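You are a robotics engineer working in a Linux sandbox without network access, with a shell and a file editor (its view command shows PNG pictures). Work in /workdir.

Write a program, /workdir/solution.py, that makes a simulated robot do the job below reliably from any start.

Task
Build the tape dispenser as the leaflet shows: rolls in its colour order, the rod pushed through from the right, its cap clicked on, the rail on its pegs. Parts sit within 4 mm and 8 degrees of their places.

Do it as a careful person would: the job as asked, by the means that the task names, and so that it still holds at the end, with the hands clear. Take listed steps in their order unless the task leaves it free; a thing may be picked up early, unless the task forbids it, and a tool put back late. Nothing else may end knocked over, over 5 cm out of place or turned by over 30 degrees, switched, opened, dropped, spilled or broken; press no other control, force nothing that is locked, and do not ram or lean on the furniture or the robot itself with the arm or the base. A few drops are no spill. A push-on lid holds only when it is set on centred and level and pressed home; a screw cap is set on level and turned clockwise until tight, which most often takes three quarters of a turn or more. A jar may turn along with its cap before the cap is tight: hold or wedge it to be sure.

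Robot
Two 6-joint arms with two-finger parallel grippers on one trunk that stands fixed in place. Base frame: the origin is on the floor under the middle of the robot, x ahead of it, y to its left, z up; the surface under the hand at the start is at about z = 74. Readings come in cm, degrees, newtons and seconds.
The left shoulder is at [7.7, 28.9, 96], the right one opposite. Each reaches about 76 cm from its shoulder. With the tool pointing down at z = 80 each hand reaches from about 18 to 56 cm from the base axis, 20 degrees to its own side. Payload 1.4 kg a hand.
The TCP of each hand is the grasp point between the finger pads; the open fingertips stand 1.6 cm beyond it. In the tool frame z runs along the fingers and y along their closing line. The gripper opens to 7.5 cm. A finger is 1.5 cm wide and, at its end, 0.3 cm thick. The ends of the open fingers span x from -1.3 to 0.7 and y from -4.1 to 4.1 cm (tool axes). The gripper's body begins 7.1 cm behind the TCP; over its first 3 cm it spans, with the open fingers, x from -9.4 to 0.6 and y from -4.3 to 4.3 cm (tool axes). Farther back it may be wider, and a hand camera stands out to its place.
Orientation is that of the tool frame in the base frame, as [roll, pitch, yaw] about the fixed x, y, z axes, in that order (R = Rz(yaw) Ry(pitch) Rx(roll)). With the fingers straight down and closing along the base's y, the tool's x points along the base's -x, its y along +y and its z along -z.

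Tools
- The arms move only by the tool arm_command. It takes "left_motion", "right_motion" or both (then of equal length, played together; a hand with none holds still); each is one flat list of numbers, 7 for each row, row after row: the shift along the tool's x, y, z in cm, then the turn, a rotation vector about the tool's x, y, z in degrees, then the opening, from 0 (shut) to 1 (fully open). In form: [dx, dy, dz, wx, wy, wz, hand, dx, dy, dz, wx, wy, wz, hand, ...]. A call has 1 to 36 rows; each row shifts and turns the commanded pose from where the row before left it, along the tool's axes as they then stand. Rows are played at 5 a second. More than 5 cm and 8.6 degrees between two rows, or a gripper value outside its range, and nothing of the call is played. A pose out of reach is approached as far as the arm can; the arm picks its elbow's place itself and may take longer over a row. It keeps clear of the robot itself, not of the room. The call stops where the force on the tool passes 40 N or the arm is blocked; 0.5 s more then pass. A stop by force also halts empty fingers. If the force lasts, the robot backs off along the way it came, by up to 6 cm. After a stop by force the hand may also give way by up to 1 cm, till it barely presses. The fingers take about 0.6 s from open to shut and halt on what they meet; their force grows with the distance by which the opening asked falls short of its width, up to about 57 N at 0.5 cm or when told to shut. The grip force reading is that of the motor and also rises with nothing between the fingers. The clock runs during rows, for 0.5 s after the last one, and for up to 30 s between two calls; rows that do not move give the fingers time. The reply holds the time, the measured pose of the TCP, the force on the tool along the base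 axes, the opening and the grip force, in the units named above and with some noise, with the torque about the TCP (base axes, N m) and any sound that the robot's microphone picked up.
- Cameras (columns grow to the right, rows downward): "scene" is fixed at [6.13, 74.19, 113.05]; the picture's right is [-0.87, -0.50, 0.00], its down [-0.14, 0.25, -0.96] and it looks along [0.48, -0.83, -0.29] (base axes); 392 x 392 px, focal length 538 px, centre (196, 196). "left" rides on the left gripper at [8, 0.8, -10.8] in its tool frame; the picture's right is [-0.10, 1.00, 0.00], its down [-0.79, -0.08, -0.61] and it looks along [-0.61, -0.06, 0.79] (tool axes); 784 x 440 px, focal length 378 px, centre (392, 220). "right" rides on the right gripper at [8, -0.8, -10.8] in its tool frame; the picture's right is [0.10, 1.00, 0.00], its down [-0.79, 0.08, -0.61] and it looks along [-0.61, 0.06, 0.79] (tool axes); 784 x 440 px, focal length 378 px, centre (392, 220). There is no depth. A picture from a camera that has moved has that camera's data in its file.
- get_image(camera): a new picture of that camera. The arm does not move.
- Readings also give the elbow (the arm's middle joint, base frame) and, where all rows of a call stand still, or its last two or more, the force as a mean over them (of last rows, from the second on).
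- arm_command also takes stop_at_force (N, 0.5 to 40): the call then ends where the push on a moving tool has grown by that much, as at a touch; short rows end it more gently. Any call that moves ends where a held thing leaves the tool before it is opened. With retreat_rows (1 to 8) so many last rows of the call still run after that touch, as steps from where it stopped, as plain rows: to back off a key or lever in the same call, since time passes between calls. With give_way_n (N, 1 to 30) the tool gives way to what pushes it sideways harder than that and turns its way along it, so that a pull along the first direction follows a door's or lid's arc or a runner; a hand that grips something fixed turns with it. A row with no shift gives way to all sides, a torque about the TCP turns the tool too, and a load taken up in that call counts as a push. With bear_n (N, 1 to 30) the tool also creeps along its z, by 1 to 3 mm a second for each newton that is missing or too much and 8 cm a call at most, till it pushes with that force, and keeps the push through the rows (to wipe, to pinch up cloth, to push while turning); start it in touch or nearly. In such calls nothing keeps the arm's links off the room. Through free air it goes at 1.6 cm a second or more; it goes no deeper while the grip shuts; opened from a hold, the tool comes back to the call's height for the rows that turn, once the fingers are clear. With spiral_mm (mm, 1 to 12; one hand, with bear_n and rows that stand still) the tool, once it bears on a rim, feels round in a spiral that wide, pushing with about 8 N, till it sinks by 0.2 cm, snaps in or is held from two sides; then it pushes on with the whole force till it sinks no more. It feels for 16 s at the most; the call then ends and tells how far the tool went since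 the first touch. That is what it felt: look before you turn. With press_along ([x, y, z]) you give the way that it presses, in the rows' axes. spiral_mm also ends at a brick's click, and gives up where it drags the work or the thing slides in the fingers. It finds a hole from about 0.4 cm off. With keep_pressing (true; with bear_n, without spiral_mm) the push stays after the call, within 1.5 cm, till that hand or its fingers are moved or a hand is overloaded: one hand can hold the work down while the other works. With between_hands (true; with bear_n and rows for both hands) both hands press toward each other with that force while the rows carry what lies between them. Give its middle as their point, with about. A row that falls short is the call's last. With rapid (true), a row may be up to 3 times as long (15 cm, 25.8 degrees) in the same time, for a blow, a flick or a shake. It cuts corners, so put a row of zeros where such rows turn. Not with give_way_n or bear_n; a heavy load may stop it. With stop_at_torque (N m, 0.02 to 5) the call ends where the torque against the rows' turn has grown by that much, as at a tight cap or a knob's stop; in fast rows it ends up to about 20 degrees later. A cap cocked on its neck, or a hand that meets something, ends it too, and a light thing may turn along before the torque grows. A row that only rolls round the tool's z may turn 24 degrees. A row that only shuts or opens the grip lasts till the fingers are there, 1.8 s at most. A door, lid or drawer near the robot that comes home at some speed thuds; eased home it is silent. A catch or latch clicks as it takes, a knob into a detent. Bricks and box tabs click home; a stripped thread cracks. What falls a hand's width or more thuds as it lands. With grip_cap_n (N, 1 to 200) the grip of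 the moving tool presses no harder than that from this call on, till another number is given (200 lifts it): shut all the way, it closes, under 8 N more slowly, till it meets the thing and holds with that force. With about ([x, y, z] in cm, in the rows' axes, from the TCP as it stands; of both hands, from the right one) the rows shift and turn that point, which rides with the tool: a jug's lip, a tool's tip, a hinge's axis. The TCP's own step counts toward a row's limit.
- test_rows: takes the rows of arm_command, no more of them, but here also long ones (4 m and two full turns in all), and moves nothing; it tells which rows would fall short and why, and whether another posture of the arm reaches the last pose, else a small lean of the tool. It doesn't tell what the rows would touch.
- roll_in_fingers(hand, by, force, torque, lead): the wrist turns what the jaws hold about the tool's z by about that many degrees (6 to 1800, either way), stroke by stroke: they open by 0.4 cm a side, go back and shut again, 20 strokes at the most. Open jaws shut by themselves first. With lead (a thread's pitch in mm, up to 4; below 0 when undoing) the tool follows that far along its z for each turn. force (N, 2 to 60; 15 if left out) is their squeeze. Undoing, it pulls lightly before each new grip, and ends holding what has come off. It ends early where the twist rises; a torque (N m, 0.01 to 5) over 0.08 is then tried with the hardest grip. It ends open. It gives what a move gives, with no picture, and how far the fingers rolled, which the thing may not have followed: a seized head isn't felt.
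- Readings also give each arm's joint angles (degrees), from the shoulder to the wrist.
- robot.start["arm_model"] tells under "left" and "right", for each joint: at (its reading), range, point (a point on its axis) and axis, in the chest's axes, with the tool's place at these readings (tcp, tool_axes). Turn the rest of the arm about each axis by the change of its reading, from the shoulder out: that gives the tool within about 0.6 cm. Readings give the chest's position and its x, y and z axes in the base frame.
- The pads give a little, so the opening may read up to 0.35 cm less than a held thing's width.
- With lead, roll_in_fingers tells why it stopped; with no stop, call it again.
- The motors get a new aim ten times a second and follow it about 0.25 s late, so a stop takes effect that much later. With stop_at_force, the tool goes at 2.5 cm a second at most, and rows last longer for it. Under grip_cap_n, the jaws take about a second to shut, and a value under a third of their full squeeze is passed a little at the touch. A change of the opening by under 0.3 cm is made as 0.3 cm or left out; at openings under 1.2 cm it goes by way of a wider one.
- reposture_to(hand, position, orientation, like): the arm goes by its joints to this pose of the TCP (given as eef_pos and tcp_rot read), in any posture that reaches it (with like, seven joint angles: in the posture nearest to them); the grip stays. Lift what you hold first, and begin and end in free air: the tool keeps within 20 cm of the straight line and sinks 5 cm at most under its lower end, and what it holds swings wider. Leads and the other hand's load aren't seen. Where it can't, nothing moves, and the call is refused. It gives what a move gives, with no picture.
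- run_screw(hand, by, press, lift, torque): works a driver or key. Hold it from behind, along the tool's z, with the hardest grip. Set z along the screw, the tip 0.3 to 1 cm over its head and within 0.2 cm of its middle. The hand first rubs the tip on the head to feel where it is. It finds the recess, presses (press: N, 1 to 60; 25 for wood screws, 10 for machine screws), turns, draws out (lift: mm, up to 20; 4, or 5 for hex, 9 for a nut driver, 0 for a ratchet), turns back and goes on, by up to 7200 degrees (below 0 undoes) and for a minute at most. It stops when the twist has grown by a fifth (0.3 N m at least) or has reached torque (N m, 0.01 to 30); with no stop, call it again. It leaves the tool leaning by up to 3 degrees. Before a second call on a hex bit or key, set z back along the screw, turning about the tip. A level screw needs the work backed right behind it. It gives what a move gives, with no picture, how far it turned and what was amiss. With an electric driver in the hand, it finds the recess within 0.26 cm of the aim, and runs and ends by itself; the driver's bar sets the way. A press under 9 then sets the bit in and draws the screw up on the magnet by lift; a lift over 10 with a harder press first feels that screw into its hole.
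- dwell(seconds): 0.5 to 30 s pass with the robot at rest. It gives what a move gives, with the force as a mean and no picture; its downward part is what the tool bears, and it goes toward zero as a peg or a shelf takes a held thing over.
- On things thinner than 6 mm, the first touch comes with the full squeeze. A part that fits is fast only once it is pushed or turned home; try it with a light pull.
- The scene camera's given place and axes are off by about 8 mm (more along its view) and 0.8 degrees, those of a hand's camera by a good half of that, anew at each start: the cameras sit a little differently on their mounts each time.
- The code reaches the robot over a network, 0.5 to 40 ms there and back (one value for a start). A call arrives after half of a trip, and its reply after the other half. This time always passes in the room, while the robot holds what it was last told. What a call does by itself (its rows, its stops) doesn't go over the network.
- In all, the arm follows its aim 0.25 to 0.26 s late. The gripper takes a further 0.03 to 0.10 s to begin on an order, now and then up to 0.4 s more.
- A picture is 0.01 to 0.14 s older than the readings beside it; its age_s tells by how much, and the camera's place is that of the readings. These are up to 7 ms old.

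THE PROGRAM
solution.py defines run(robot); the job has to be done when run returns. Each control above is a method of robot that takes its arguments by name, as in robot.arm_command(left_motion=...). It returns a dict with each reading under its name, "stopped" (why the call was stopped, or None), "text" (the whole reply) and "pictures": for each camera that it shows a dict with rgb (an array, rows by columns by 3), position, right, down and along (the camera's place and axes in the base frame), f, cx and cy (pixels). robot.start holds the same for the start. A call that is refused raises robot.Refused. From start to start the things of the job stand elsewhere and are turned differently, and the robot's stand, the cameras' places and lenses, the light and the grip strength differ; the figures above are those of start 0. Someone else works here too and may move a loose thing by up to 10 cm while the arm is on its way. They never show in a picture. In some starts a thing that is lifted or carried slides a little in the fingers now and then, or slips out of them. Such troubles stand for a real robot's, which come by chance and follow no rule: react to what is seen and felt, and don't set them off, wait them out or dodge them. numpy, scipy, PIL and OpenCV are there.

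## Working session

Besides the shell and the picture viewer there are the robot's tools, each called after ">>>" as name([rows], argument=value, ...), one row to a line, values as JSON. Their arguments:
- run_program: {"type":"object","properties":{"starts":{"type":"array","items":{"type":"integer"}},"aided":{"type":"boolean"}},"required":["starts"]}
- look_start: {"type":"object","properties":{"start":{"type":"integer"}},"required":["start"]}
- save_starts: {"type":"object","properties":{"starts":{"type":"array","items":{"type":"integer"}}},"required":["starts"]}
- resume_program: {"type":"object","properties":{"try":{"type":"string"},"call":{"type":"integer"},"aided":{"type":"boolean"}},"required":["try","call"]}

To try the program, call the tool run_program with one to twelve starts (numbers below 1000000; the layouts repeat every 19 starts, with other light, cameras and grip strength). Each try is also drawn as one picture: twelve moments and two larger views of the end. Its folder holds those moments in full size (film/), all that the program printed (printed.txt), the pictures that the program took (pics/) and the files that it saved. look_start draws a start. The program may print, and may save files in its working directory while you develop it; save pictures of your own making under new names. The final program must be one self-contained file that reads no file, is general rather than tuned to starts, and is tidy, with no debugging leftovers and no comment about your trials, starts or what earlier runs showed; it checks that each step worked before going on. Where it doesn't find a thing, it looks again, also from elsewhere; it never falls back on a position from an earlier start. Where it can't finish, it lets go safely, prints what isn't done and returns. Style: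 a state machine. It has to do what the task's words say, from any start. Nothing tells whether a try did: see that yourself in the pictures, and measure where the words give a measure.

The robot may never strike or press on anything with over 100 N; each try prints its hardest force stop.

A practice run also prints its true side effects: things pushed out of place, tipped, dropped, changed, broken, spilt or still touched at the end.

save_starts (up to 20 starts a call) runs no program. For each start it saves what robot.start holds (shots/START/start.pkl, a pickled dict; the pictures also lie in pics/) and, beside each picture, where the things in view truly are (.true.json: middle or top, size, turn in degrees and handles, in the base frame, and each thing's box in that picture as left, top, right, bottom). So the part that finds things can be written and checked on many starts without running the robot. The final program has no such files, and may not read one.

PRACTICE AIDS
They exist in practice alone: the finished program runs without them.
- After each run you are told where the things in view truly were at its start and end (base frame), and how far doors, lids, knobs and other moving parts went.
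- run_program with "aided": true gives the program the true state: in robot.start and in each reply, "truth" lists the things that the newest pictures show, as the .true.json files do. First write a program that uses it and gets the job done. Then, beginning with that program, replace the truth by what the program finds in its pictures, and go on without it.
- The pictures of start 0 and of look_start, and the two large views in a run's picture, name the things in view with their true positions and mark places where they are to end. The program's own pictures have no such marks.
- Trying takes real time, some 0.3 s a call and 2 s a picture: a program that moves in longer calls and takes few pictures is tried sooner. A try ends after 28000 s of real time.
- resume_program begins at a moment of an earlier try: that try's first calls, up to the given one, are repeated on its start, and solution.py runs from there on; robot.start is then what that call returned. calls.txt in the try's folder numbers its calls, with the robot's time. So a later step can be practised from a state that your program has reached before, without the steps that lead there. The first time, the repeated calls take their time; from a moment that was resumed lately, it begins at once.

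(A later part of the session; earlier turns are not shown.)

```bash
cd /workdir && cat src/i_hands*
```

```text
# ---------------------------------------------------------------- handling parts

Grasp = collections.namedtuple("Grasp", "cost arm tool width opening")


def pinch(point, bite, yaw, pitch, roll=0.0):
    """The tool's pose with the middle of its pads, so far behind the fingertips, at a point."""
    return shift(*point) @ spin(Y, -roll) @ tool_axes(yaw, pitch) @ shift(0.48 * bite, 0, bite - 1.6)


def first(option):
    return option[0]


class Hands(Scene):
    """Taking, carrying and setting down."""

    def effort(self, grasp, pose):
        """How awkward it is to hold a part at this pose, and a little over it."""
        tool = pose @ grasp.tool
        postures = [grasp.arm.joints(shift(z=z) @ tool) for z in (0, 4) if tool[2, 2] < -0.5]
        return sum(map(grasp.arm.strain, postures)) if postures and all(q is not None for q in postures) else np.inf

    def fits_round(self, grasp, pose):
        """Whether the open hand has room round a part that lies at this pose."""
        q = grasp.arm.joints(pose @ grasp.tool)
        return self.room(grasp.arm, q, grasp.opening, alone=True, enough=0.5) > 0.03

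    def approaches(self, grasp, poses):
        """Those of the poses at which a hand can take a part like that, with their cost, the easiest first."""
        options = [(self.effort(grasp, pose) + 4 * (1 - pose[2, 2]), pose) for pose in poses]
        return (option for option in sorted(options, key=first) if option[0] < np.inf and self.fits_round(grasp, option[1]))

    def choose(self, part, grasps, goals):
        """The easiest grasp that serves where the part lies and at all the goals; failing one, it is laid down anew."""
        for arm in self.arms:
            if arm.load is part:
                return arm.grasp
        grasps = [grasp._replace(cost=grasp.cost + sum(self.effort(grasp, goal) for goal in goals)) for grasp in grasps]
        grasps = [grasp for grasp in grasps if grasp.cost < np.inf]
        for _ in range(3 if grasps else 0):
            options = [(cost + grasp.cost, pose, grasp)
                       for grasp in grasps for cost, pose in self.approaches(grasp, part.alike())]
            if options:
                cost, pose, grasp = min(options, key=first)
                part.pose = pose
                note("chose", part.name, grasp.arm.hand, cost, grasp.cost)  #dev
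                return grasp
            spots = itertools.islice(self.handy_spots(part, grasps), 200 if part.round else 30)
            self.convey(part, self.handles(part), list(spots), 15)
        raise Trouble("no hand can take the %s as it lies" % part.name)

    def handy_spots(self, part, grasps):
        """Free spots, with their cost and the best first, at and round which one of the grasps can take the part."""
        spots = self.spots(part, range(27, 50, 2), range(-27, 40, 3), range(0, 360, 15))
        costs = [min(self.effort(grasp, spot) for grasp in grasps) + 0.02 * apart(spot, part.pose)[0] for spot in spots]
        for cost, spot in sorted(zip(costs, spots), key=first):
            about = [shift(*way) @ spot for way in box((-0.5, 0.5), (-0.5, 0.5), (0,))]
            if cost < np.inf and self.is_free(part, spot, 1.5) and all(
                    any(any(self.approaches(grasp, [pose])) for grasp in grasps) for pose in about):
                yield cost, spot

    def handles(self, part):
        """All the grasps by which a loose part can be moved about or tipped over."""
        def either_way(cost, point, yaw, pitches, width, opening):
            return [Grasp(cost + abs(pitch) / 60, arm, pinch(point, 0, yaw + turned, pitch), width, opening)
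                    for arm in self.arms for turned in (0, 180) for pitch in pitches]

        if part is self.base:
            across = [grasp for y in CRADLES[1:4]
                      for grasp in either_way(abs(y) / 3, (AXIS_X, y, DECK + 0.45), 90, (0, 20, 35), 4.94, 6.6)]
            return across + either_way(1.5, (-0.4, 0, DECK + 0.45), 0, (0, 20, 35), 2.5, 3.0)
        if part is self.rail:
            return either_way(0, (0, 0, 0), 90, (-10, 10, 30), 1.4, 3.2)
        if part is self.rod:
            return either_way(0, (0, -3, -0.6), 90, (0, 20), 1.0, 3.0)
        if part is self.cap:
            return either_way(0, (0, 0, -0.4), 90, (10,), 2.4, 4.0) + either_way(0, (0, 0, 0), 90, (-40, 50, 90), 2.4, 4.0)
        if part in self.rolls:
            return either_way(0, (0, 0, 1.35), 0, (0, 20), 2.5, 4.2) + either_way(0, (0, 0, 0), 90, (-40, 50, 90), 4.4, 6.2)
        return [grasp._replace(tool=spin(X, -90) @ grasp.tool) for pitch in (0, -15, 15)
                for grasp in either_way(0, (0, 0, abs(pitch) / 100 - 0.13), 90, (pitch,), 5.6, 7.2)]

    def relocate(self, part, views):
        """Corrects the pose of a part that is about where it was thought to be."""
        if part.seat is not None:
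            self.track_base(views)
        fit = self.fit(part, part.pose, part.spread, views)
        note("relocate", part.name, difference(part.pose, fit.pose) * [1, 1, 1, 57, 57, 57], fit.support, fit.count)  #dev
        if fit.support < 0.5 and fit.count < 25:   # hidden, or all but
            return
        if fit.support < 0.5:
            raise Trouble("the %s is not where it was" % part.name)
        if part is self.base:
            self.set_base(fit.pose)
        self.book(part, fit.pose)

    def track_base(self, views):
        """Follows the base and the lean of its dividers, as far as these pictures show them."""
        fits = [self.fit(self.base, self.base.pose, (0.15, 0.15, 0, 0, 0, 0.7), views)]
        if fits[0].support < 0.75:
            fits = [max(fits[0], self.fit(self.base, self.base.pose, self.base.spread, views), key=lambda fit: fit.support)]
        note("track", difference(self.base.pose, fits[0].pose)[[0, 1, 5]] * [1, 1, 57], fits[0].support, fits[0].count)  #dev
        if fits[0].count > 25 and fits[0].support > 0.6:
            self.set_base(fits[0].pose)
        for part in self.dividers:
            if part.seat is not None:
                fits.append(self.fit_seat(part, views))
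                if fits[-1].count > 25 and fits[-1].support > 0.6:
                    self.book(part, fits[-1].pose)
        LOG[-1] += " " + " ".join("%.1f/%.2f" % (np.degrees(rotvec(f.pose[:3, :3])[0]), f.support) for f in fits[1:])  #dev
        if sum(fit.count * (fit.support - 0.5) for fit in fits) < 0:
            raise Trouble("the base is not where it was")

    def seize(self, part, grasp, force):
        """Closes a hand on a part, from above and after a last look at it."""
        arm = grasp.arm
        rise = shift(z=max(highest(part.shape.at(part.pose)), 1.5) + 1.5 - lowest(finger_solids(part.pose @ grasp.tool, 0)))
        for _ in range(3):
            self.travel(arm, arm.joints(rise @ part.pose @ grasp.tool), grasp.opening)
            self.relocate(part, [self.look(arm)])
            if apart(arm.pose, rise @ part.pose @ grasp.tool)[0] < 2:
                break
        return self.close_on(part, grasp, part.pose @ grasp.tool, rise, force)

    def close_on(self, part, grasp, tool, rise, force):
        arm = grasp.arm
        arm.arrive(rise @ tool)
        arm.line(tool, free=False)
        note("at grasp", difference(tool, arm.pose) * [1, 1, 1, 57, 57, 57])  #dev
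        if apart(tool, arm.pose)[0] > 0.5:
            arm.line(rise @ tool)
            raise Trouble("the fingers did not get round the %s" % part.name)
        miss = difference(np.eye(4), inverse(tool) @ arm.pose) * [1, 0, 1, 0, 1, 0]
        arm.grip(0, force)
        arm.load, arm.hold, arm.grasp = part, inverse(grasp.tool @ nudge(np.eye(4), miss)), grasp
        note("gripped", arm.width, arm.reply[arm.hand + '_grip_force'], difference(tool, arm.pose) * [1, 1, 1, 57, 57, 57])  #dev
        self.check_grip(arm)
        arm.lag.doubt(0.5)
        return tool

    def take(self, part, grasp, force, lift):
        arm = grasp.arm
        if arm.load is part:
            return
        if not self.other(arm).load:
            self.park(self.other(arm))
        tool = self.seize(part, grasp, force)
        arm.origin = part.pose
        arm.reach(shift(z=lift) @ tool, 0.5)
        note("lifted", arm.width, difference(shift(z=lift) @ tool, arm.pose) * [1, 1, 1, 57, 57, 57], arm.reply[arm.hand + "_wrist_force"])  #dev
        self.check_grip(arm)

    def holds(self, arm):
        return -0.55 < arm.width - arm.grasp.width < 0.35

    def check_grip(self, arm):
        self.book(arm.load, arm.pose @ arm.hold)
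        if not self.holds(arm):
            raise Trouble("the %s is not in the fingers" % arm.load.name)

    def let_go(self, arm, rise, opening=None):
        """Opens the fingers a little and draws the hand up."""
        self.book(arm.load, arm.pose @ arm.hold)
        arm.play([arm.q + arm.lag.at(0)])
        arm.grip(opening or arm.grasp.opening)
        arm.lag.doubt(0.5)
        arm.load = None
        arm.line(shift(z=rise) @ arm.pose)

    def sight_load(self, arm, views):
        """Corrects how the load sits in the fingers."""
        axes = arm.hold[:3, :3].T ** 2
        spread = np.r_[axes @ (0.35, 0.12, 0.35), axes @ (2, 5, 2)]
        fit = self.fit(arm.load, arm.pose @ arm.hold, spread, views, inverse(arm.hold)[:3, 3])
        note("hold", difference(arm.pose @ arm.hold, fit.pose) * [1, 1, 1, 57, 57, 57], fit.support, fit.count)  #dev
        if fit.support < 0.5:
            raise Trouble("the %s does not show in the fingers" % arm.load.name)
        arm.hold, arm.load.pose = inverse(arm.pose) @ fit.pose, fit.pose

    def poise(self, arm, goal, points, tolerance, way=-1.5 * Z, watcher=None):
        """Brings the load by eye to a pose, asked for anew after each look, until these points of it are right.

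        Later corrections go only half the way, so that the hand does not chase the scatter of its looks.
        """
        def miss(aim):
            return np.abs((apply(inverse(aim) @ arm.pose @ arm.hold, points) - points) / tolerance).max()

        for attempt in range(6):
            self.check_grip(arm)
            views = [self.look(arm)] + ([self.look(watcher)] if watcher else [])
            self.sight_load(arm, views)
            self.track_base(views)
            note("poise", (apply(inverse(goal()) @ arm.pose @ arm.hold, points) - points).ravel())  #dev
            if attempt and miss(goal()) < 1.1 + 0.07 * attempt ** 2:
                return
            aim = nudge(goal(), difference(goal(), arm.load.pose) * (0.5 if attempt > 1 else 0))
            for _ in range(4):
                arm.arrive(aim @ inverse(arm.hold), way)
                note("  trim", miss(aim), 0)  #dev
                if miss(aim) < 0.9:
                    break
        raise Trouble("the %s cannot be held steady over its place" % arm.load.name)

    def guide(self, arm, seats, speed):
        """Leads the load through poses on the base, and tells by how much it misses the last."""
        poses = [arm.pose] + [self.base.pose @ seat @ inverse(arm.hold) for seat in seats]
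        arm.follow(arm.through(poses[:1] + [T for a, b in zip(poses, poses[1:]) for T in between(a, b, speed)]), free=False)
        miss = difference(self.base.pose @ seats[-1], arm.pose @ arm.hold)
        note("guided", miss * [1, 1, 1, 57, 57, 57])  #dev
        return miss[:3]

    def fit_seat(self, part, views):
        spread, pivot = (LEAN, HINGE) if part in self.dividers else (CRADLED if part in self.rolls else SEATED, (0, 0, 0))
        return self.fit(part, self.base.pose @ part.place, spread, views, pivot)

    def check_seat(self, part, place, views):
        """Looks whether a part sits in its place on the base, and books it as built in."""
        part.place = place
        self.track_base(views)
        fit = self.fit_seat(part, views)
        far, angle = apart(self.base.pose @ place, fit.pose)
        note("seated", part.name, difference(self.base.pose @ place, fit.pose) * [1, 1, 1, 57, 57, 57], fit.support, fit.count)  #dev
        if fit.support < 0.5 or far > (0.6 if part in self.rolls else 0.45) or angle > 8:
            raise Trouble("the %s does not sit in its place" % part.name)
        part.pose, part.seat = fit.pose, inverse(self.base.pose) @ fit.pose

    def carriage(self, part, grasp, start, goal):
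        """The lowest clear way of a part to a goal on the mat, as a list of its poses."""
        arm, way, up = grasp.arm, goal[:3, 3] - start[:3, 3], start[:3, :3] @ goal[2, :3]
        tilt = unit(cross(up, Z)) * np.arccos(min(up[2], 1))
        short = wrap(yaw_of(goal @ inverse(frame(turn(tilt)) @ start)))
        for height, angle in itertools.product((2.2, 3.2, 4.8, 6.4, 9.2), (short, short - np.copysign(360, short))):
            steps = eased(int(max(np.linalg.norm(way) / 1.2, (abs(angle) + np.degrees(np.linalg.norm(tilt))) / 4)) + 3)
            poses = [frame(turn(np.radians(s * angle) * Z) @ turn(s * tilt) @ start[:3, :3],
                           start[:3, 3] + s * way + height * Z) for s in (0, *steps)]
            path = [arm.joints(pose @ grasp.tool) for pose in poses]
            if all(q is not None for q in path) and np.abs(np.diff(path, axis=0)).max() < 15 and all(
                    self.room(arm, q, grasp.width, (part, inverse(grasp.tool)), True, 1.4) > 1.3 for q in path[::2]):
                return poses
        return None

    def spots(self, part, xs, ys, yaws, rest=None):
        """Poses in which a part lies on the mat; what can roll stays away from the rim."""
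        rest = frame((part.laid[0] if rest is None else rest)[:3, :3])
        rest[2, 3] = -lowest(part.shape.at(rest))
        poses = [self.spot(x, y, yaw) @ rest for x, y, yaw in itertools.product(xs, ys, yaws)]
        bounds = BOARD + 0.5 - 4 * part.round
        return [pose for pose in poses if (np.abs(apply(pose, part.shape.points)[:, :2]) < bounds).all()]

    def is_free(self, part, pose, gap):
        return clearance(part.shape.at(pose)[:2], self.bodies([part]) + [(LEAFLET, np.eye(4))], gap) >= gap

    def free_spots(self, part, xs, ys, yaws, gap, rest=None):
        return [pose for pose in self.spots(part, xs, ys, yaws, rest) if self.is_free(part, pose, gap)]

    def put_down(self, arm):
        """Puts the load back where it was taken from, or else on a free spot."""
        part, grasp = arm.load, arm.grasp._replace(tool=inverse(arm.hold))
        spots = self.free_spots(part, range(26, 46, 4), range(-32, 33, 8), (yaw_of(part.pose),), 2)
        for pose in [arm.origin] * (arm.origin is not None) + spots:
            if self.effort(grasp, pose) < np.inf and (pose is arm.origin or self.fits_round(grasp, shift(z=0.2) @ pose)):
                with contextlib.suppress(Trouble):
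                    self.travel(arm, arm.joints(shift(z=4) @ pose @ grasp.tool))
                    arm.arrive(shift(z=2) @ pose @ grasp.tool)
                    arm.line(pose @ grasp.tool, free=False)
                    return
        arm.line(shift(z=-self.height(arm, arm.q)) @ arm.pose, free=False, stop_at_force=20)

    def convey(self, part, grasps, goals, force):
        """Carries a part to the cheapest (cost, pose) goal, or to a stop from where another grasp gets there."""
        def stops():
            onward, lie = np.min([costs for costs, _ in ends], axis=0), min(itertools.chain(*starts), key=first)[1]
            xs = range(31 if part.round else 28, 46, 3)
            for pose in self.free_spots(part, xs, range(-30, 32, 4), range(0, 360, 30), 1.2, lie):
                there, cramped = efforts(pose), part.round and 6 - clearance(part.shape.at(pose), self.bodies([part]), 6)
                yield there + (there + onward).min() + 0.03 * apart(pose, goals[0][1])[0] + cramped, pose

        def efforts(pose):
            return np.array([grasp.cost / 2 + self.effort(grasp, pose) for grasp in grasps])

        starts = [list(self.approaches(grasp, part.alike())) for grasp in grasps]
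        ends = [(cost + efforts(pose), pose) for cost, pose in goals]
        for targets in (ends, stops()) if goals and any(starts) else ():
            options = [(before + cost + grasp.cost / 2 + part.round * apart(start, goal)[1] / 30, grasp, start, goal)
                       for costs, goal in targets for cost, grasp, ways in zip(costs, grasps, starts) if cost < np.inf
                       for before, start in ways]
            roomy = (option for option in sorted(options, key=first)[:800] if self.fits_round(option[1], option[3]))
            for cost, grasp, start, goal in itertools.islice(roomy, 25):
                poses = self.carriage(part, grasp, start, goal)
                if poses:
                    note("convey", part.name, grasp.arm.hand, cost, grasp.cost, grasp.width, goal[:3, 3], yaw_of(goal), poses[0][2, 3])  #dev
                    part.pose = start
                    return self.carry(part, grasp, poses, goal, force)
        raise Trouble("there is no way to carry the %s" % part.name)

    def carry(self, part, grasp, poses, goal, force):
        arm, unloaded = grasp.arm, grasp.arm.lag.at(0)
        self.take(part, grasp, force, poses[0][2, 3] - part.pose[2, 3])
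        arm.follow(arm.through([pose @ grasp.tool for pose in poses]))
        self.check_grip(arm)
        arm.reach(poses[-1] @ grasp.tool, 0.4)
        arm.line(goal @ grasp.tool, free=False)
        arm.lag.bias = unloaded
        note("down", difference(goal @ grasp.tool, arm.pose) * [1, 1, 1, 57, 57, 57])  #dev
        self.let_go(arm, 4)
        _, _, part.spread = min(part.rests[::-1], key=lambda rest: np.linalg.norm(np.abs(rest[0][2]) - np.abs(goal[2])))
        part.pose = goal
        self.relocate(part, [self.look(arm)])
```

```bash
cd /workdir && cat src/j_job*
```

```text
# ---------------------------------------------------------------- the job

# Stations of the left hand, mirrored for the right: distance from the robot, place along the board, yaw and pitch.
SURVEY = ((25, 8, -15, 0), (33, 18, -90, 0), (37, 33, -15, -10), (32, 42, -90, -5), (26, 28, 0, -5))
SEARCH = ((22, 14, -40, -20), (36, 8, 0, -10), (36, 24, -30, -10), (24, 36, 20, -15))
ROD_SHOWN = shift(0, -21, 2) @ ROD_SEAT
SITE_YAW = -5   # spares the right wrist while it holds the rod far out


class Job(Hands):
    """One method for each state."""

    def __init__(self, robot):
        super().__init__(robot)
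        self.robot, self.start, self.order = robot, robot.start, None
        self.based = self.homed = self.clicked = self.checked = False
        self.drag, self.faults = 0.0, []
        self.head_grasp = Grasp(0, self.right, pinch((0, -10, -0.4), 0, 90, 40, -12), 2.4, 4.0)
        self.cap_grasp = Grasp(0, self.left, pinch((0, 0.3, -0.4), 0, -90, 45), 2.4, 4.0)

    def get_bearings(self):
        """Ties both hand cameras to the board."""
        for arm in self.arms:
            arm.find_mount(View(self.start["pictures"][arm.hand]))
        self.lookouts = []
        for arm in self.arms:
            for x, y, yaw, pitch in ((26, 26, 0, -5), (27, 34, 0, -5), (27, 18, 10, 0), (32, 38, 0, 0), (30, 42, -20, 0)):
                pose = shift(x, y * arm.side, 99) @ tool_axes(yaw * arm.side, pitch)
                arm.swing(arm.kin.inverse(pose), opening=0 if arm.mount is not None else OPEN)
                view = self.look(arm)
                if view.fixed:
                    self.lookouts.append(view)
                    break
            else:
                raise Trouble("the %s camera does not find the board" % arm.hand)
        return "survey"

    def roaming(self):
        """The arms that hold nothing that is built in, or too long to be swung about."""
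        return [arm for arm in self.arms if not arm.load or arm.load.seat is None and arm.load is not self.rod]

    def survey(self):
        """Looks over the whole board with the free hands and finds every part."""
        views, self.lookouts = self.lookouts, []
        for arm in self.roaming():
            self.park(arm)
        for stations, least in ((SURVEY, 0.6), (SEARCH, 0.5)):
            for arm in self.roaming():
                for x, y, yaw, pitch in stations:
                    point = shift(self.spot(x, 0)[0, 3], y * arm.side, 24 if arm.load else 20)
                    with contextlib.suppress(Trouble):
                        self.travel(arm, self.nearest(arm, point @ tool_axes(yaw * arm.side, pitch)), None if arm.load else 0)
                        views += [view for view in [self.look(arm)] if view.fixed]
                self.park(arm)
            self.check_parts(views)
            self.search(views, least)
            if not self.lost():
                break
        else:
            raise Trouble("the %s is not to be seen" % self.lost()[0].name)
        self.racks = self.racks or [(Solid(part.rack), flat(*part.pose[:2, 3], yaw_of(part.pose)))
                                    for part in self.parts if part.rack is not None]

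    def read_leaflet(self):
        """Reads the colour order from the leaflet behind the board."""
        for arm, y, distance in ((self.right, -14, 30), (self.right, -20, 26), (self.left, -6, 30), (self.left, 10, 34)):
            self.watch(arm, (24, y, 6), 0, 35, distance, shift())
            self.order = leaflet_order(self.look(arm))
            self.park(arm)
            if self.order:
                return
        raise Trouble("the leaflet cannot be read")

    def check_parts(self, views):
        """Forgets every loose part that is not where it was, or where it was last meant to sit."""
        for part in self.parts:
            loose = part.seat is None or part is self.cap and not self.clicked
            if loose and all(arm.load is not part for arm in self.arms):
                try:
                    if part.seat is None and part.place is not None and self.base.pose is not None:
                        self.check_seat(part, part.place, views)
                    elif part.pose is not None:
                        self.relocate(part, views)
                except Trouble:
                    part.pose = part.seat = part.place = None
                    self.set_base(self.base.pose)

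    def site_cost(self, pose):
        """How ill a place suits the work on the base."""
        x, y, _ = apply(inverse(self.left.cal.robot), pose[:3, 3])
        block = BASE.at(pose)[:1]
        room = clearance(block, self.bodies([self.base, self.rail]), 2.5)
        blocked = clearance(block, RAIL.at(self.rail.pose)) < 2.5
        awkward = ((x - 32) / 4) ** 2 + ((y - 2.5) / 2.5) ** 2 + ((yaw_of(pose) - SITE_YAW) / 3) ** 2
        return awkward + (2.5 - room) ** 3 + 1.5 * blocked

    def place_base(self):
        """Brings the base square before the robot with its pegs in front; tells whether it is there."""
        sites = [self.spot(x, y, SITE_YAW) for x in range(28, 40) for y in range(0, 9)]
        costs = [self.site_cost(site) for site in sites]
        site = sites[np.argmin(costs)]
        good = self.site_cost(self.base.pose) < min(costs) + 1.2
        block = BASE.at(self.base.pose if good else site)[:1]
        note("site", site[:3, 3], min(costs), self.site_cost(self.base.pose))  #dev
        if clearance(block, RAIL.at(self.rail.pose)) < (1.8 if good else 2.5):
            spots = self.free_spots(self.rail, range(22, 46, 2), range(-30, 40, 4), (0, 180), 3.5)
            goals = [(np.dot(apart(pose, self.rail.pose), (0.03, 0.003)) + 0.1 * max(pose[0, 3] - site[0, 3], 0), pose)
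                     for pose in spots if clearance(block, RAIL.at(pose), 4) >= 3.5]
            self.convey(self.rail, self.handles(self.rail), sorted(goals, key=first)[:30], 30)
        elif not good:
            self.convey(self.base, self.handles(self.base), [(0, site)], 200)
        else:
            self.based = True

    def set_divider(self):
        """Stands the nearest divider in the rightmost free slot."""
        slot = min(y for y in SLOTS if not any(d.seat is not None and abs(d.seat[1, 3] - y) < 1 for d in self.dividers))
        part = min((d for d in self.dividers if d.seat is None), key=lambda d: d.pose[1, 3])
        seat = shift(AXIS_X, slot, AXIS_Z)
        over = shift(z=3.1) @ seat
        grasps = [Grasp(abs(pitch - 20) / 30, self.left, pinch((0, 0, 0.5), 0, -90, pitch), 5.6, 7.0) for pitch in (5, 20)]
        grasps += [Grasp(9, self.left, pinch((0, 0.2, 1), 0, -90, 52), 5.6, 7.2)]   # for one that lies flat
        grasp = self.choose(part, grasps, [self.base.pose @ seat])
        arm = grasp.arm
        self.take(part, grasp, 30, 2.5)
        self.travel(arm, arm.joints(self.base.pose @ shift(z=0.5) @ over @ grasp.tool))
        for _ in range(3):
            self.poise(arm, lambda: self.base.pose @ over, box((-2.8, 2.8), (0,), (-3.7, 0)), (0.1, 0.08, 0.3))
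            if self.guide(arm, [shift(z=-0.15) @ seat], 2.5)[2] < 0.7:
                break
            self.guide(arm, [over], 3)
        else:
            raise Trouble("the divider does not go into its slot")
        self.let_go(arm, 5)
        self.check_seat(part, seat, [self.look(arm)])

    def set_roll(self):
        """Opens the gap between two loose dividers with a corner of the next roll, and lowers it into its cradle."""
        part, y = next((roll, y) for colour, y in zip(self.order[::-1], CRADLES[::-1]) for roll in self.rolls
                       if roll.name.startswith(colour) and roll.seat is None)

        def cornered(aside, height, tilt):
            return shift(AXIS_X, y + aside, TOP + height) @ spin(X, tilt) @ shift(0, 1.25, 2.2)

        over, low = cornered(-0.45, 0.7, 20), cornered(-1.25, -3.3, 0)
        grasps = [Grasp(abs(pitch - 8) / 30, self.right, pinch((0, 0, 1.35), 0, 0, pitch), 2.5, 4.2)
                  for pitch in (-5, 8, 20, 35)]
        grasp = self.choose(part, grasps, [self.base.pose @ over, self.base.pose @ low])
        arm = grasp.arm
        self.take(part, grasp, 15, 2.5)
        self.travel(arm, arm.joints(self.base.pose @ shift(z=0.7) @ over @ grasp.tool))
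        for push in (2.1, 2.4, 2.7):
            self.poise(arm, lambda: self.base.pose @ over, [(0, -1.25, -2.2)], (0.25, 0.15, 0.25))
            opening = [cornered(-0.45, -0.55, 20), cornered(0.2 - push, -0.55, 20),
                       cornered(-push, -0.55, 0), cornered(-push, -1.3, 0)]
            if self.guide(arm, opening, 2.5)[2] < 0.6 and self.guide(arm, [cornered(-1.25, -2, 0), low], 2.5)[2] < 0.6:
                break
            arm.line(shift(z=TOP + 3.5 - (arm.pose @ arm.hold)[2, 3]) @ arm.pose)
        else:
            raise Trouble("the %s does not go between its dividers" % part.name)
        self.let_go(arm, 3)
        self.check_seat(part, shift(AXIS_X, y, ROLL_Z), [self.look(arm)])

    def row(self):
        """The built-in dividers from right to left."""
        return sorted(self.dividers, key=lambda part: part.place[1, 3])

    def take_rod(self):
        """The left hand holds the rod while the right changes from a grasp that reaches it to one that threads it."""
        if self.left.load is not self.rod:
            grasps = [Grasp((20 - pitch + roll) / 40, self.right, pinch((0, -9.8, -0.5), 0, 90, pitch, roll), 2.4, 4.0)
                      for pitch in (0, 10, 20) for roll in (0, 10)]
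            grasp = self.choose(self.rod, grasps, [self.base.pose @ ROD_SHOWN])
            self.take(self.rod, grasp, 200, 3)
            self.travel(self.right, self.right.joints(self.base.pose @ ROD_SHOWN @ grasp.tool))
            self.sight_load(self.right, [self.look(self.right)])
            self.rod.spread = CARRIED
            self.seize(self.rod, Grasp(0, self.left, pinch((0, 7.5, -0.9), 0, -90, 25), 1.0, 3.5), 200)
        if self.right.load:
            self.let_go(self.right, 3)
        self.seize(self.rod, self.head_grasp, 200)
        self.let_go(self.left, 3)

    def aim_rod(self):
        """Lines the rod up with the holes and feels its tip into the first."""
        arm, divider, before = self.right, self.row()[0], shift(y=-20.6) @ ROD_SEAT
        self.travel(arm, arm.joints(self.base.pose @ shift(0, -1, 0.5) @ before @ inverse(arm.hold)))
        for height in (0, 0.18, -0.18):
            self.watch(self.left, (AXIS_X, -10, AXIS_Z), -10, 20, 22)
            self.poise(arm, lambda: self.base.pose @ shift(divider.seat[0, 3] - AXIS_X, 0, height) @ before,
                       [(0, 10.7, 0), (0, -9.7, 0)], [(0.12, 0.4, 0.12), (0.3, 0.4, 0.3)], 1.5 * Y, self.left)
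            tru(self, "poised")  #dev
            if self.drive_rod(-18.5, divider, 4, height=height).short < 0.45:
                break
            self.guide(arm, [before], 3)
            self.let_go(self.left, 2.8)
        else:
            raise Trouble("the rod misses the first hole")
        self.rod.seat, self.rod.place, self.rod.spread = inverse(self.base.pose) @ self.rod.pose, ROD_SEAT, THREADED

    def steady(self, part):
        """Pinches a built-in divider by its top, which stands it upright."""
        arm = self.left
        grasp = Grasp(0, arm, pinch((0, 0, 2.5), 0, 0, 10), 0.5, 3.0)
        if arm.load is not part:
            if arm.load:
                self.let_go(arm, 2.8)
            self.travel(arm, arm.joints(self.base.pose @ shift(z=2.8) @ part.place @ grasp.tool), grasp.opening)
            self.track_base([self.look(arm)])
            upright = self.base.pose @ part.place
            lean = (apply(part.pose, 4.5 * Z) - apply(upright, 4.5 * Z))[:2]
            self.close_on(part, grasp, upright @ grasp.tool, shift(*lean, 2.8), 200)
            tru(self, "steady")  #dev

    def bear(self, arm, seat, sign=1):
        """A push, or pull, along the rod by the hand that holds its head or its cap."""
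        middle = apply(arm.hold, (0, -9.7 if arm.load is self.rod else 0, 0))
        return Push(arm, self.base.pose @ seat @ inverse(arm.hold), middle, -sign * arm.side * self.base.pose[:3, 1])

    def sight_hands(self):
        """Looks where the base and the held parts have got to."""
        self.track_base([self.look(arm, free=not arm.load) for arm in self.arms])
        for arm in self.arms:
            if arm.load:
                self.check_grip(arm)
        tru(self, "relaxed")  #dev
        note("rod at", difference(self.base.pose @ ROD_SEAT, self.rod.pose) * [1, 1, 1, 57, 57, 57])  #dev

    def drive_rod(self, depth, divider, most, known=0.0, height=-0.05):
        """Moves the rod to so far beyond its seat while the left hand bears down on a divider, and so on the base."""
        self.steady(divider)
        sign = np.sign(depth - self.rod_depth())
        down = self.base.pose[:3, :3] @ unit(np.array([0, -0.3 * sign, -1]))
        weight = Weight(self.left, self.left.pose, self.left.hold[:3, 3], down)
        press = Press(self.bear(self.right, shift(z=height) @ ROD_SEAT, sign), weight, 4)
        press.close(sign * depth, 1.5, most, known)
        self.sight_hands()
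        return press

    def rod_depth(self):
        return (inverse(self.base.pose @ ROD_SEAT) @ self.rod.pose)[1, 3]

    def holes_passed(self):
        return int((SLOTS < ROD_SEAT[1, 3] + self.rod_depth() + 9.8).sum())

    def push_rod(self):
        """Pushes the rod through one more hole. It sits tight, and would lever a loose divider out of its slot."""
        self.hold_end(self.rod)
        passed, row = self.holes_passed(), self.row()
        depth, most = SLOTS[-1 - passed] + 1.7 - 10.7 - ROD_SEAT[1, 3], self.drag + 6 if passed else 26
        for divider in (row[max(passed - 1, 0)], row[passed]):
            press = self.drive_rod(depth, divider, most, self.drag)
            if self.holes_passed() > passed:
                self.drag = self.drag if passed else press.force
                return
            if passed:
                self.drive_rod(depth - 2.8, divider, most)
        raise Trouble("the rod does not go through a hole")

    def home_rod(self):
        """Pushes the rod a little too far, since drawing it back rights the divider that it has dragged over."""
        self.hold_end(self.rod)
        for extra in (2, 5):
            self.drive_rod(0.55, self.row()[4], self.drag + extra, self.drag)
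            if self.rod_depth() > -0.15:
                break
        else:
            raise Trouble("the rod does not go home")
        for _ in range(2):
            if self.rod_depth() > 0.12:
                self.right.line(shift(*-(0.1 + self.rod_depth()) * self.base.pose[:3, 1]) @ self.right.pose, free=False)
                self.sight_hands()
        self.let_go(self.right, 3)
        self.let_go(self.left, 3)
        self.homed = True

    def headroom(self, arm, seat):
        """How far short of its seat the load must stop for the fingers to stay off the outer dividers."""
        outer = [body for y in SLOTS[[0, -1]] for body in DIVIDER.at(shift(AXIS_X, y, AXIS_Z))]
        return next(short for short in np.arange(0, 8, 0.1) if short > 7.8 or clearance(
            finger_solids(shift(y=arm.side * short) @ seat @ inverse(arm.hold), arm.width), outer, 0.1) >= 0.1)

    def hold_end(self, part):
        """Takes the built-in rod by its head, or its cap, with the hand leaning away from the dividers."""
        grasp = self.head_grasp if part is self.rod else self.cap_grasp
        arm = grasp.arm
        if arm.load is part and self.headroom(arm, part.place) < 0.45:
            return
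        if arm.load:
            self.let_go(arm, 3)
        self.seize(part, grasp, 200 if part is self.rod else 50)

    def rod_end(self):
        """The pose of the cap when it is home on the rod, as the rod lies in the last hole."""
        x, _, z = self.row()[-1].seat[:3, 3]
        return shift(x, CAP_SEAT[1, 3] + self.rod_depth(), z)

    def set_cap(self):
        """Slides the cap onto the rod's tip."""
        grasps = [Grasp(abs(36 - pitch) / 20, self.left, pinch((0, 0.35, pitch / 100 - 0.5), 0, -90, pitch), 2.4, 4.0)
                  for pitch in (32, 36)]
        grasp = self.choose(self.cap, grasps, [self.base.pose @ CAP_SEAT])
        arm, before = grasp.arm, shift(y=2.4)
        self.hold_end(self.rod)
        self.take(self.cap, grasp, 50, 3)
        self.travel(arm, arm.joints(self.base.pose @ shift(0, 2.5, 0.5) @ before @ self.rod_end() @ grasp.tool))
        for aside in (shift(x, 0, z) for x, z in ((0, 0.1), (0, 0.35), (0, -0.2), (0.3, 0.1), (-0.3, 0.1))):
            self.poise(arm, lambda: self.base.pose @ before @ aside @ self.rod_end(), [(0, -1.1, 0)],
                       (0.08, 0.3, 0.08), -1.5 * Y)
            tru(self, "poised")  #dev
            depth = -max(self.headroom(arm, CAP_SEAT) - 0.5 - self.rod_depth(), 0.2)
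            if self.press_cap(aside @ self.rod_end(), depth, 10).short < 0.7:
                break
            self.guide(arm, [before @ self.rod_end()], 3)
        else:
            raise Trouble("the cap does not slide onto the rod")
        self.cap.seat, self.cap.place, self.cap.spread = inverse(self.base.pose) @ self.cap.pose, CAP_SEAT, CAPPED

    def press_cap(self, seat, depth, most):
        press = Press(self.bear(self.left, seat), self.bear(self.right, shift(y=self.rod_depth()) @ ROD_SEAT))
        press.close(depth, 1.4, most)
        self.clicked = press.snapped
        self.sight_hands()
        return press

    def click_cap(self):
        """Presses cap and head toward each other till the cap is heard to click."""
        self.hold_end(self.rod)
        self.hold_end(self.cap)
        self.press_cap(self.rod_end(), 1.5, 32)
        if not self.clicked:
            raise Trouble("the cap does not click")

    def set_rail(self):
        """Lowers the rail onto its pegs, watched from the side by the other hand."""
        grasps = [Grasp(pitch / 30, arm, pinch((0, -y * arm.side, 0.55), 0, -90 * arm.side, pitch), 1.4, 3.0)
                  for arm in self.arms for pitch, y in ((5, 0.5), (15, 1.25))]
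        grasp = self.choose(self.rail, grasps, [self.base.pose @ RAIL_SEAT])
        arm, watcher, over = grasp.arm, self.other(grasp.arm), shift(z=1.9) @ RAIL_SEAT
        self.take(self.rail, grasp, 40, 2.5)
        self.travel(arm, arm.joints(self.base.pose @ shift(-1.5, 0, 1) @ over @ grasp.tool))
        self.watch(watcher, (PEG_X, PEG_Y * watcher.side, 4), -55 * watcher.side, 35, 25)
        holes = box((0,), (-PEG_Y, PEG_Y), (-1.3,))
        self.poise(arm, lambda: self.base.pose @ over, holes, (0.08, 0.08, 0.25), watcher=watcher)
        tru(self, "poised")  #dev
        self.guide(arm, [shift(z=0.2) @ RAIL_SEAT], 2)
        tru(self, "down")  #dev
        push = Push(arm, self.base.pose @ RAIL_SEAT @ inverse(arm.hold), arm.hold[:3, 3], -Z)
        for most in (4, 10, 18):
            Press(push).close(0.5, 2, most)
            if push.depth > -0.35:
                break
        else:
            self.guide(arm, [over], 3)
            raise Trouble("the rail does not go onto its pegs")
        self.let_go(arm, 4, 2.0)
        self.check_seat(self.rail, RAIL_SEAT, [self.look(arm), self.look(watcher)])
        self.checked = False

    def misplaced(self, arm):
        """Measures from above all that is built in, and tells which parts are not seen to sit in their places."""
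        self.watch(arm, (AXIS_X, 0, AXIS_Z), 0, 5, 25)
        views, parts = [self.look(arm)], set()
        self.track_base(views)
        tru(self, "inspect")  #dev
        for part in self.parts:
            if part.seat is not None:
                fit = self.fit_seat(part, views)
                far, angle = apart(self.base.pose @ part.place, fit.pose)
                note("final", part.name, difference(self.base.pose @ part.place, fit.pose) * [1, 1, 1, 57, 57, 57], fit.support, fit.count)  #dev
                if fit.support > 0.5 and part in self.rolls:
                    self.book(part, fit.pose)
                if fit.support < 0.5 or far > 0.4 or angle > 8:
                    parts.add(part)
        return parts

    def askew(self, divider):
        """Whether a divider leans, or has let a roll stray toward it."""
        gap = min(abs(roll.seat[1, 3] - divider.place[1, 3]) for roll in self.rolls)
        return apart(divider.seat, divider.place)[1] > 2.5 or gap < PITCH / 2 - 0.3

    def inspect(self):
        """Stands leaning dividers upright, which centres the rolls too; what one camera doubts, the other looks at."""
        for arm in self.arms:
            if arm.load:
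                self.let_go(arm, 4)
        self.park(self.right)
        untouched, doubtful = self.row(), self.misplaced(self.left)
        while any(map(self.askew, untouched)):
            divider = next(filter(self.askew, untouched))
            untouched.remove(divider)
            self.steady(divider)
            self.let_go(self.left, 2.8)
            doubtful = self.misplaced(self.left)
        self.park(self.left)
        if doubtful:
            doubtful &= self.misplaced(self.right)
            self.park(self.right)
        self.faults = ["the %s is not seen to sit in its place" % part.name for part in self.parts if part in doubtful]
        self.checked = True

    def lift_clear(self, arm):
        if self.height(arm, arm.q) < 10:
            arm.line(shift(z=10.5 - self.height(arm, arm.q)) @ arm.pose)

    def recover(self):
        """Frees the hands of what is lost or built in, but for a rod that needs support, and lifts them clear."""
        for arm in self.arms:
            if arm.load and not self.holds(arm):
                if arm.load.seat is None and self.other(arm).load is not arm.load:
                    arm.load.pose = None
                arm.load = None
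                arm.grip(arm.grasp.opening)
        for arm in self.arms:
            if arm.load and arm.load.seat is not None and (arm.load is not self.rod or self.homed):
                self.let_go(arm, 4)
        if self.left.load and self.left.load is self.right.load:
            self.let_go(self.left, 4)
        for arm in self.roaming():
            self.lift_clear(arm)
        return "survey"

    def give_up(self):
        """Sets down what the hands still carry, and lifts them clear."""
        for arm in self.arms:
            try:
                if arm.load and arm.load.seat is None:
                    self.put_down(arm)
            except (Trouble, self.robot.Refused) as trouble:
                print("put_down: %s" % trouble)
            try:
                if arm.load:
                    self.let_go(arm, 4)
                self.lift_clear(arm)
            except (Trouble, self.robot.Refused) as trouble:
                print("lift_clear: %s" % trouble)

    def next_state(self):
        if not self.order:
            return "read_leaflet"
        if not self.based:
            return "place_base"
        for state, parts in (("set_divider", self.dividers), ("set_roll", self.rolls)):
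            if any(part.seat is None for part in parts):
                return state
        if self.rod.seat is None:
            ready = self.right.load is self.rod and self.right.grasp is self.head_grasp and not self.left.load
            return "aim_rod" if ready else "take_rod"
        if not self.homed:
            return "push_rod" if self.holes_passed() < 5 else "home_rod"
        if self.cap.seat is None:
            return "set_cap"
        if not self.clicked:
            return "click_cap"
        if not self.checked:
            return "inspect"
        return "set_rail" if self.rail.seat is None else None

    def undone(self):
        steps = ["the %s is not built in" % part.name for part in self.parts[1:] if part.seat is None]
        steps += ["the rod is not home"] * (not self.homed) + ["the cap is not clicked on"] * (not self.clicked)
        return list(dict.fromkeys(steps + self.faults))

    def run(self, state="get_bearings"):
        """Goes from state to state till all is done, or till one stage has taken too many tries."""
        tries = collections.Counter()
        while state:
            checkpoint(self, state)  #dev
            stage = sum(part.seat is not None for part in self.parts)
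            tries[stage] += 1
            if tries[stage] > 25 or tries[stage, "troubles"] > 4:
                self.give_up()
                break
            try:
                state = getattr(self, state)() or self.next_state()
            except (Trouble, self.robot.Refused) as trouble:
                note("TROUBLE", state, trouble)  #dev
                print("%s: %s" % (state, trouble))
                tries[stage, "troubles"] += 1
                state = "recover" if state != "get_bearings" else state
        print("Not done: %s." % "; ".join(self.undone()) if self.undone() else "The dispenser is built.")


def run(robot):
    Job(robot).run()
```

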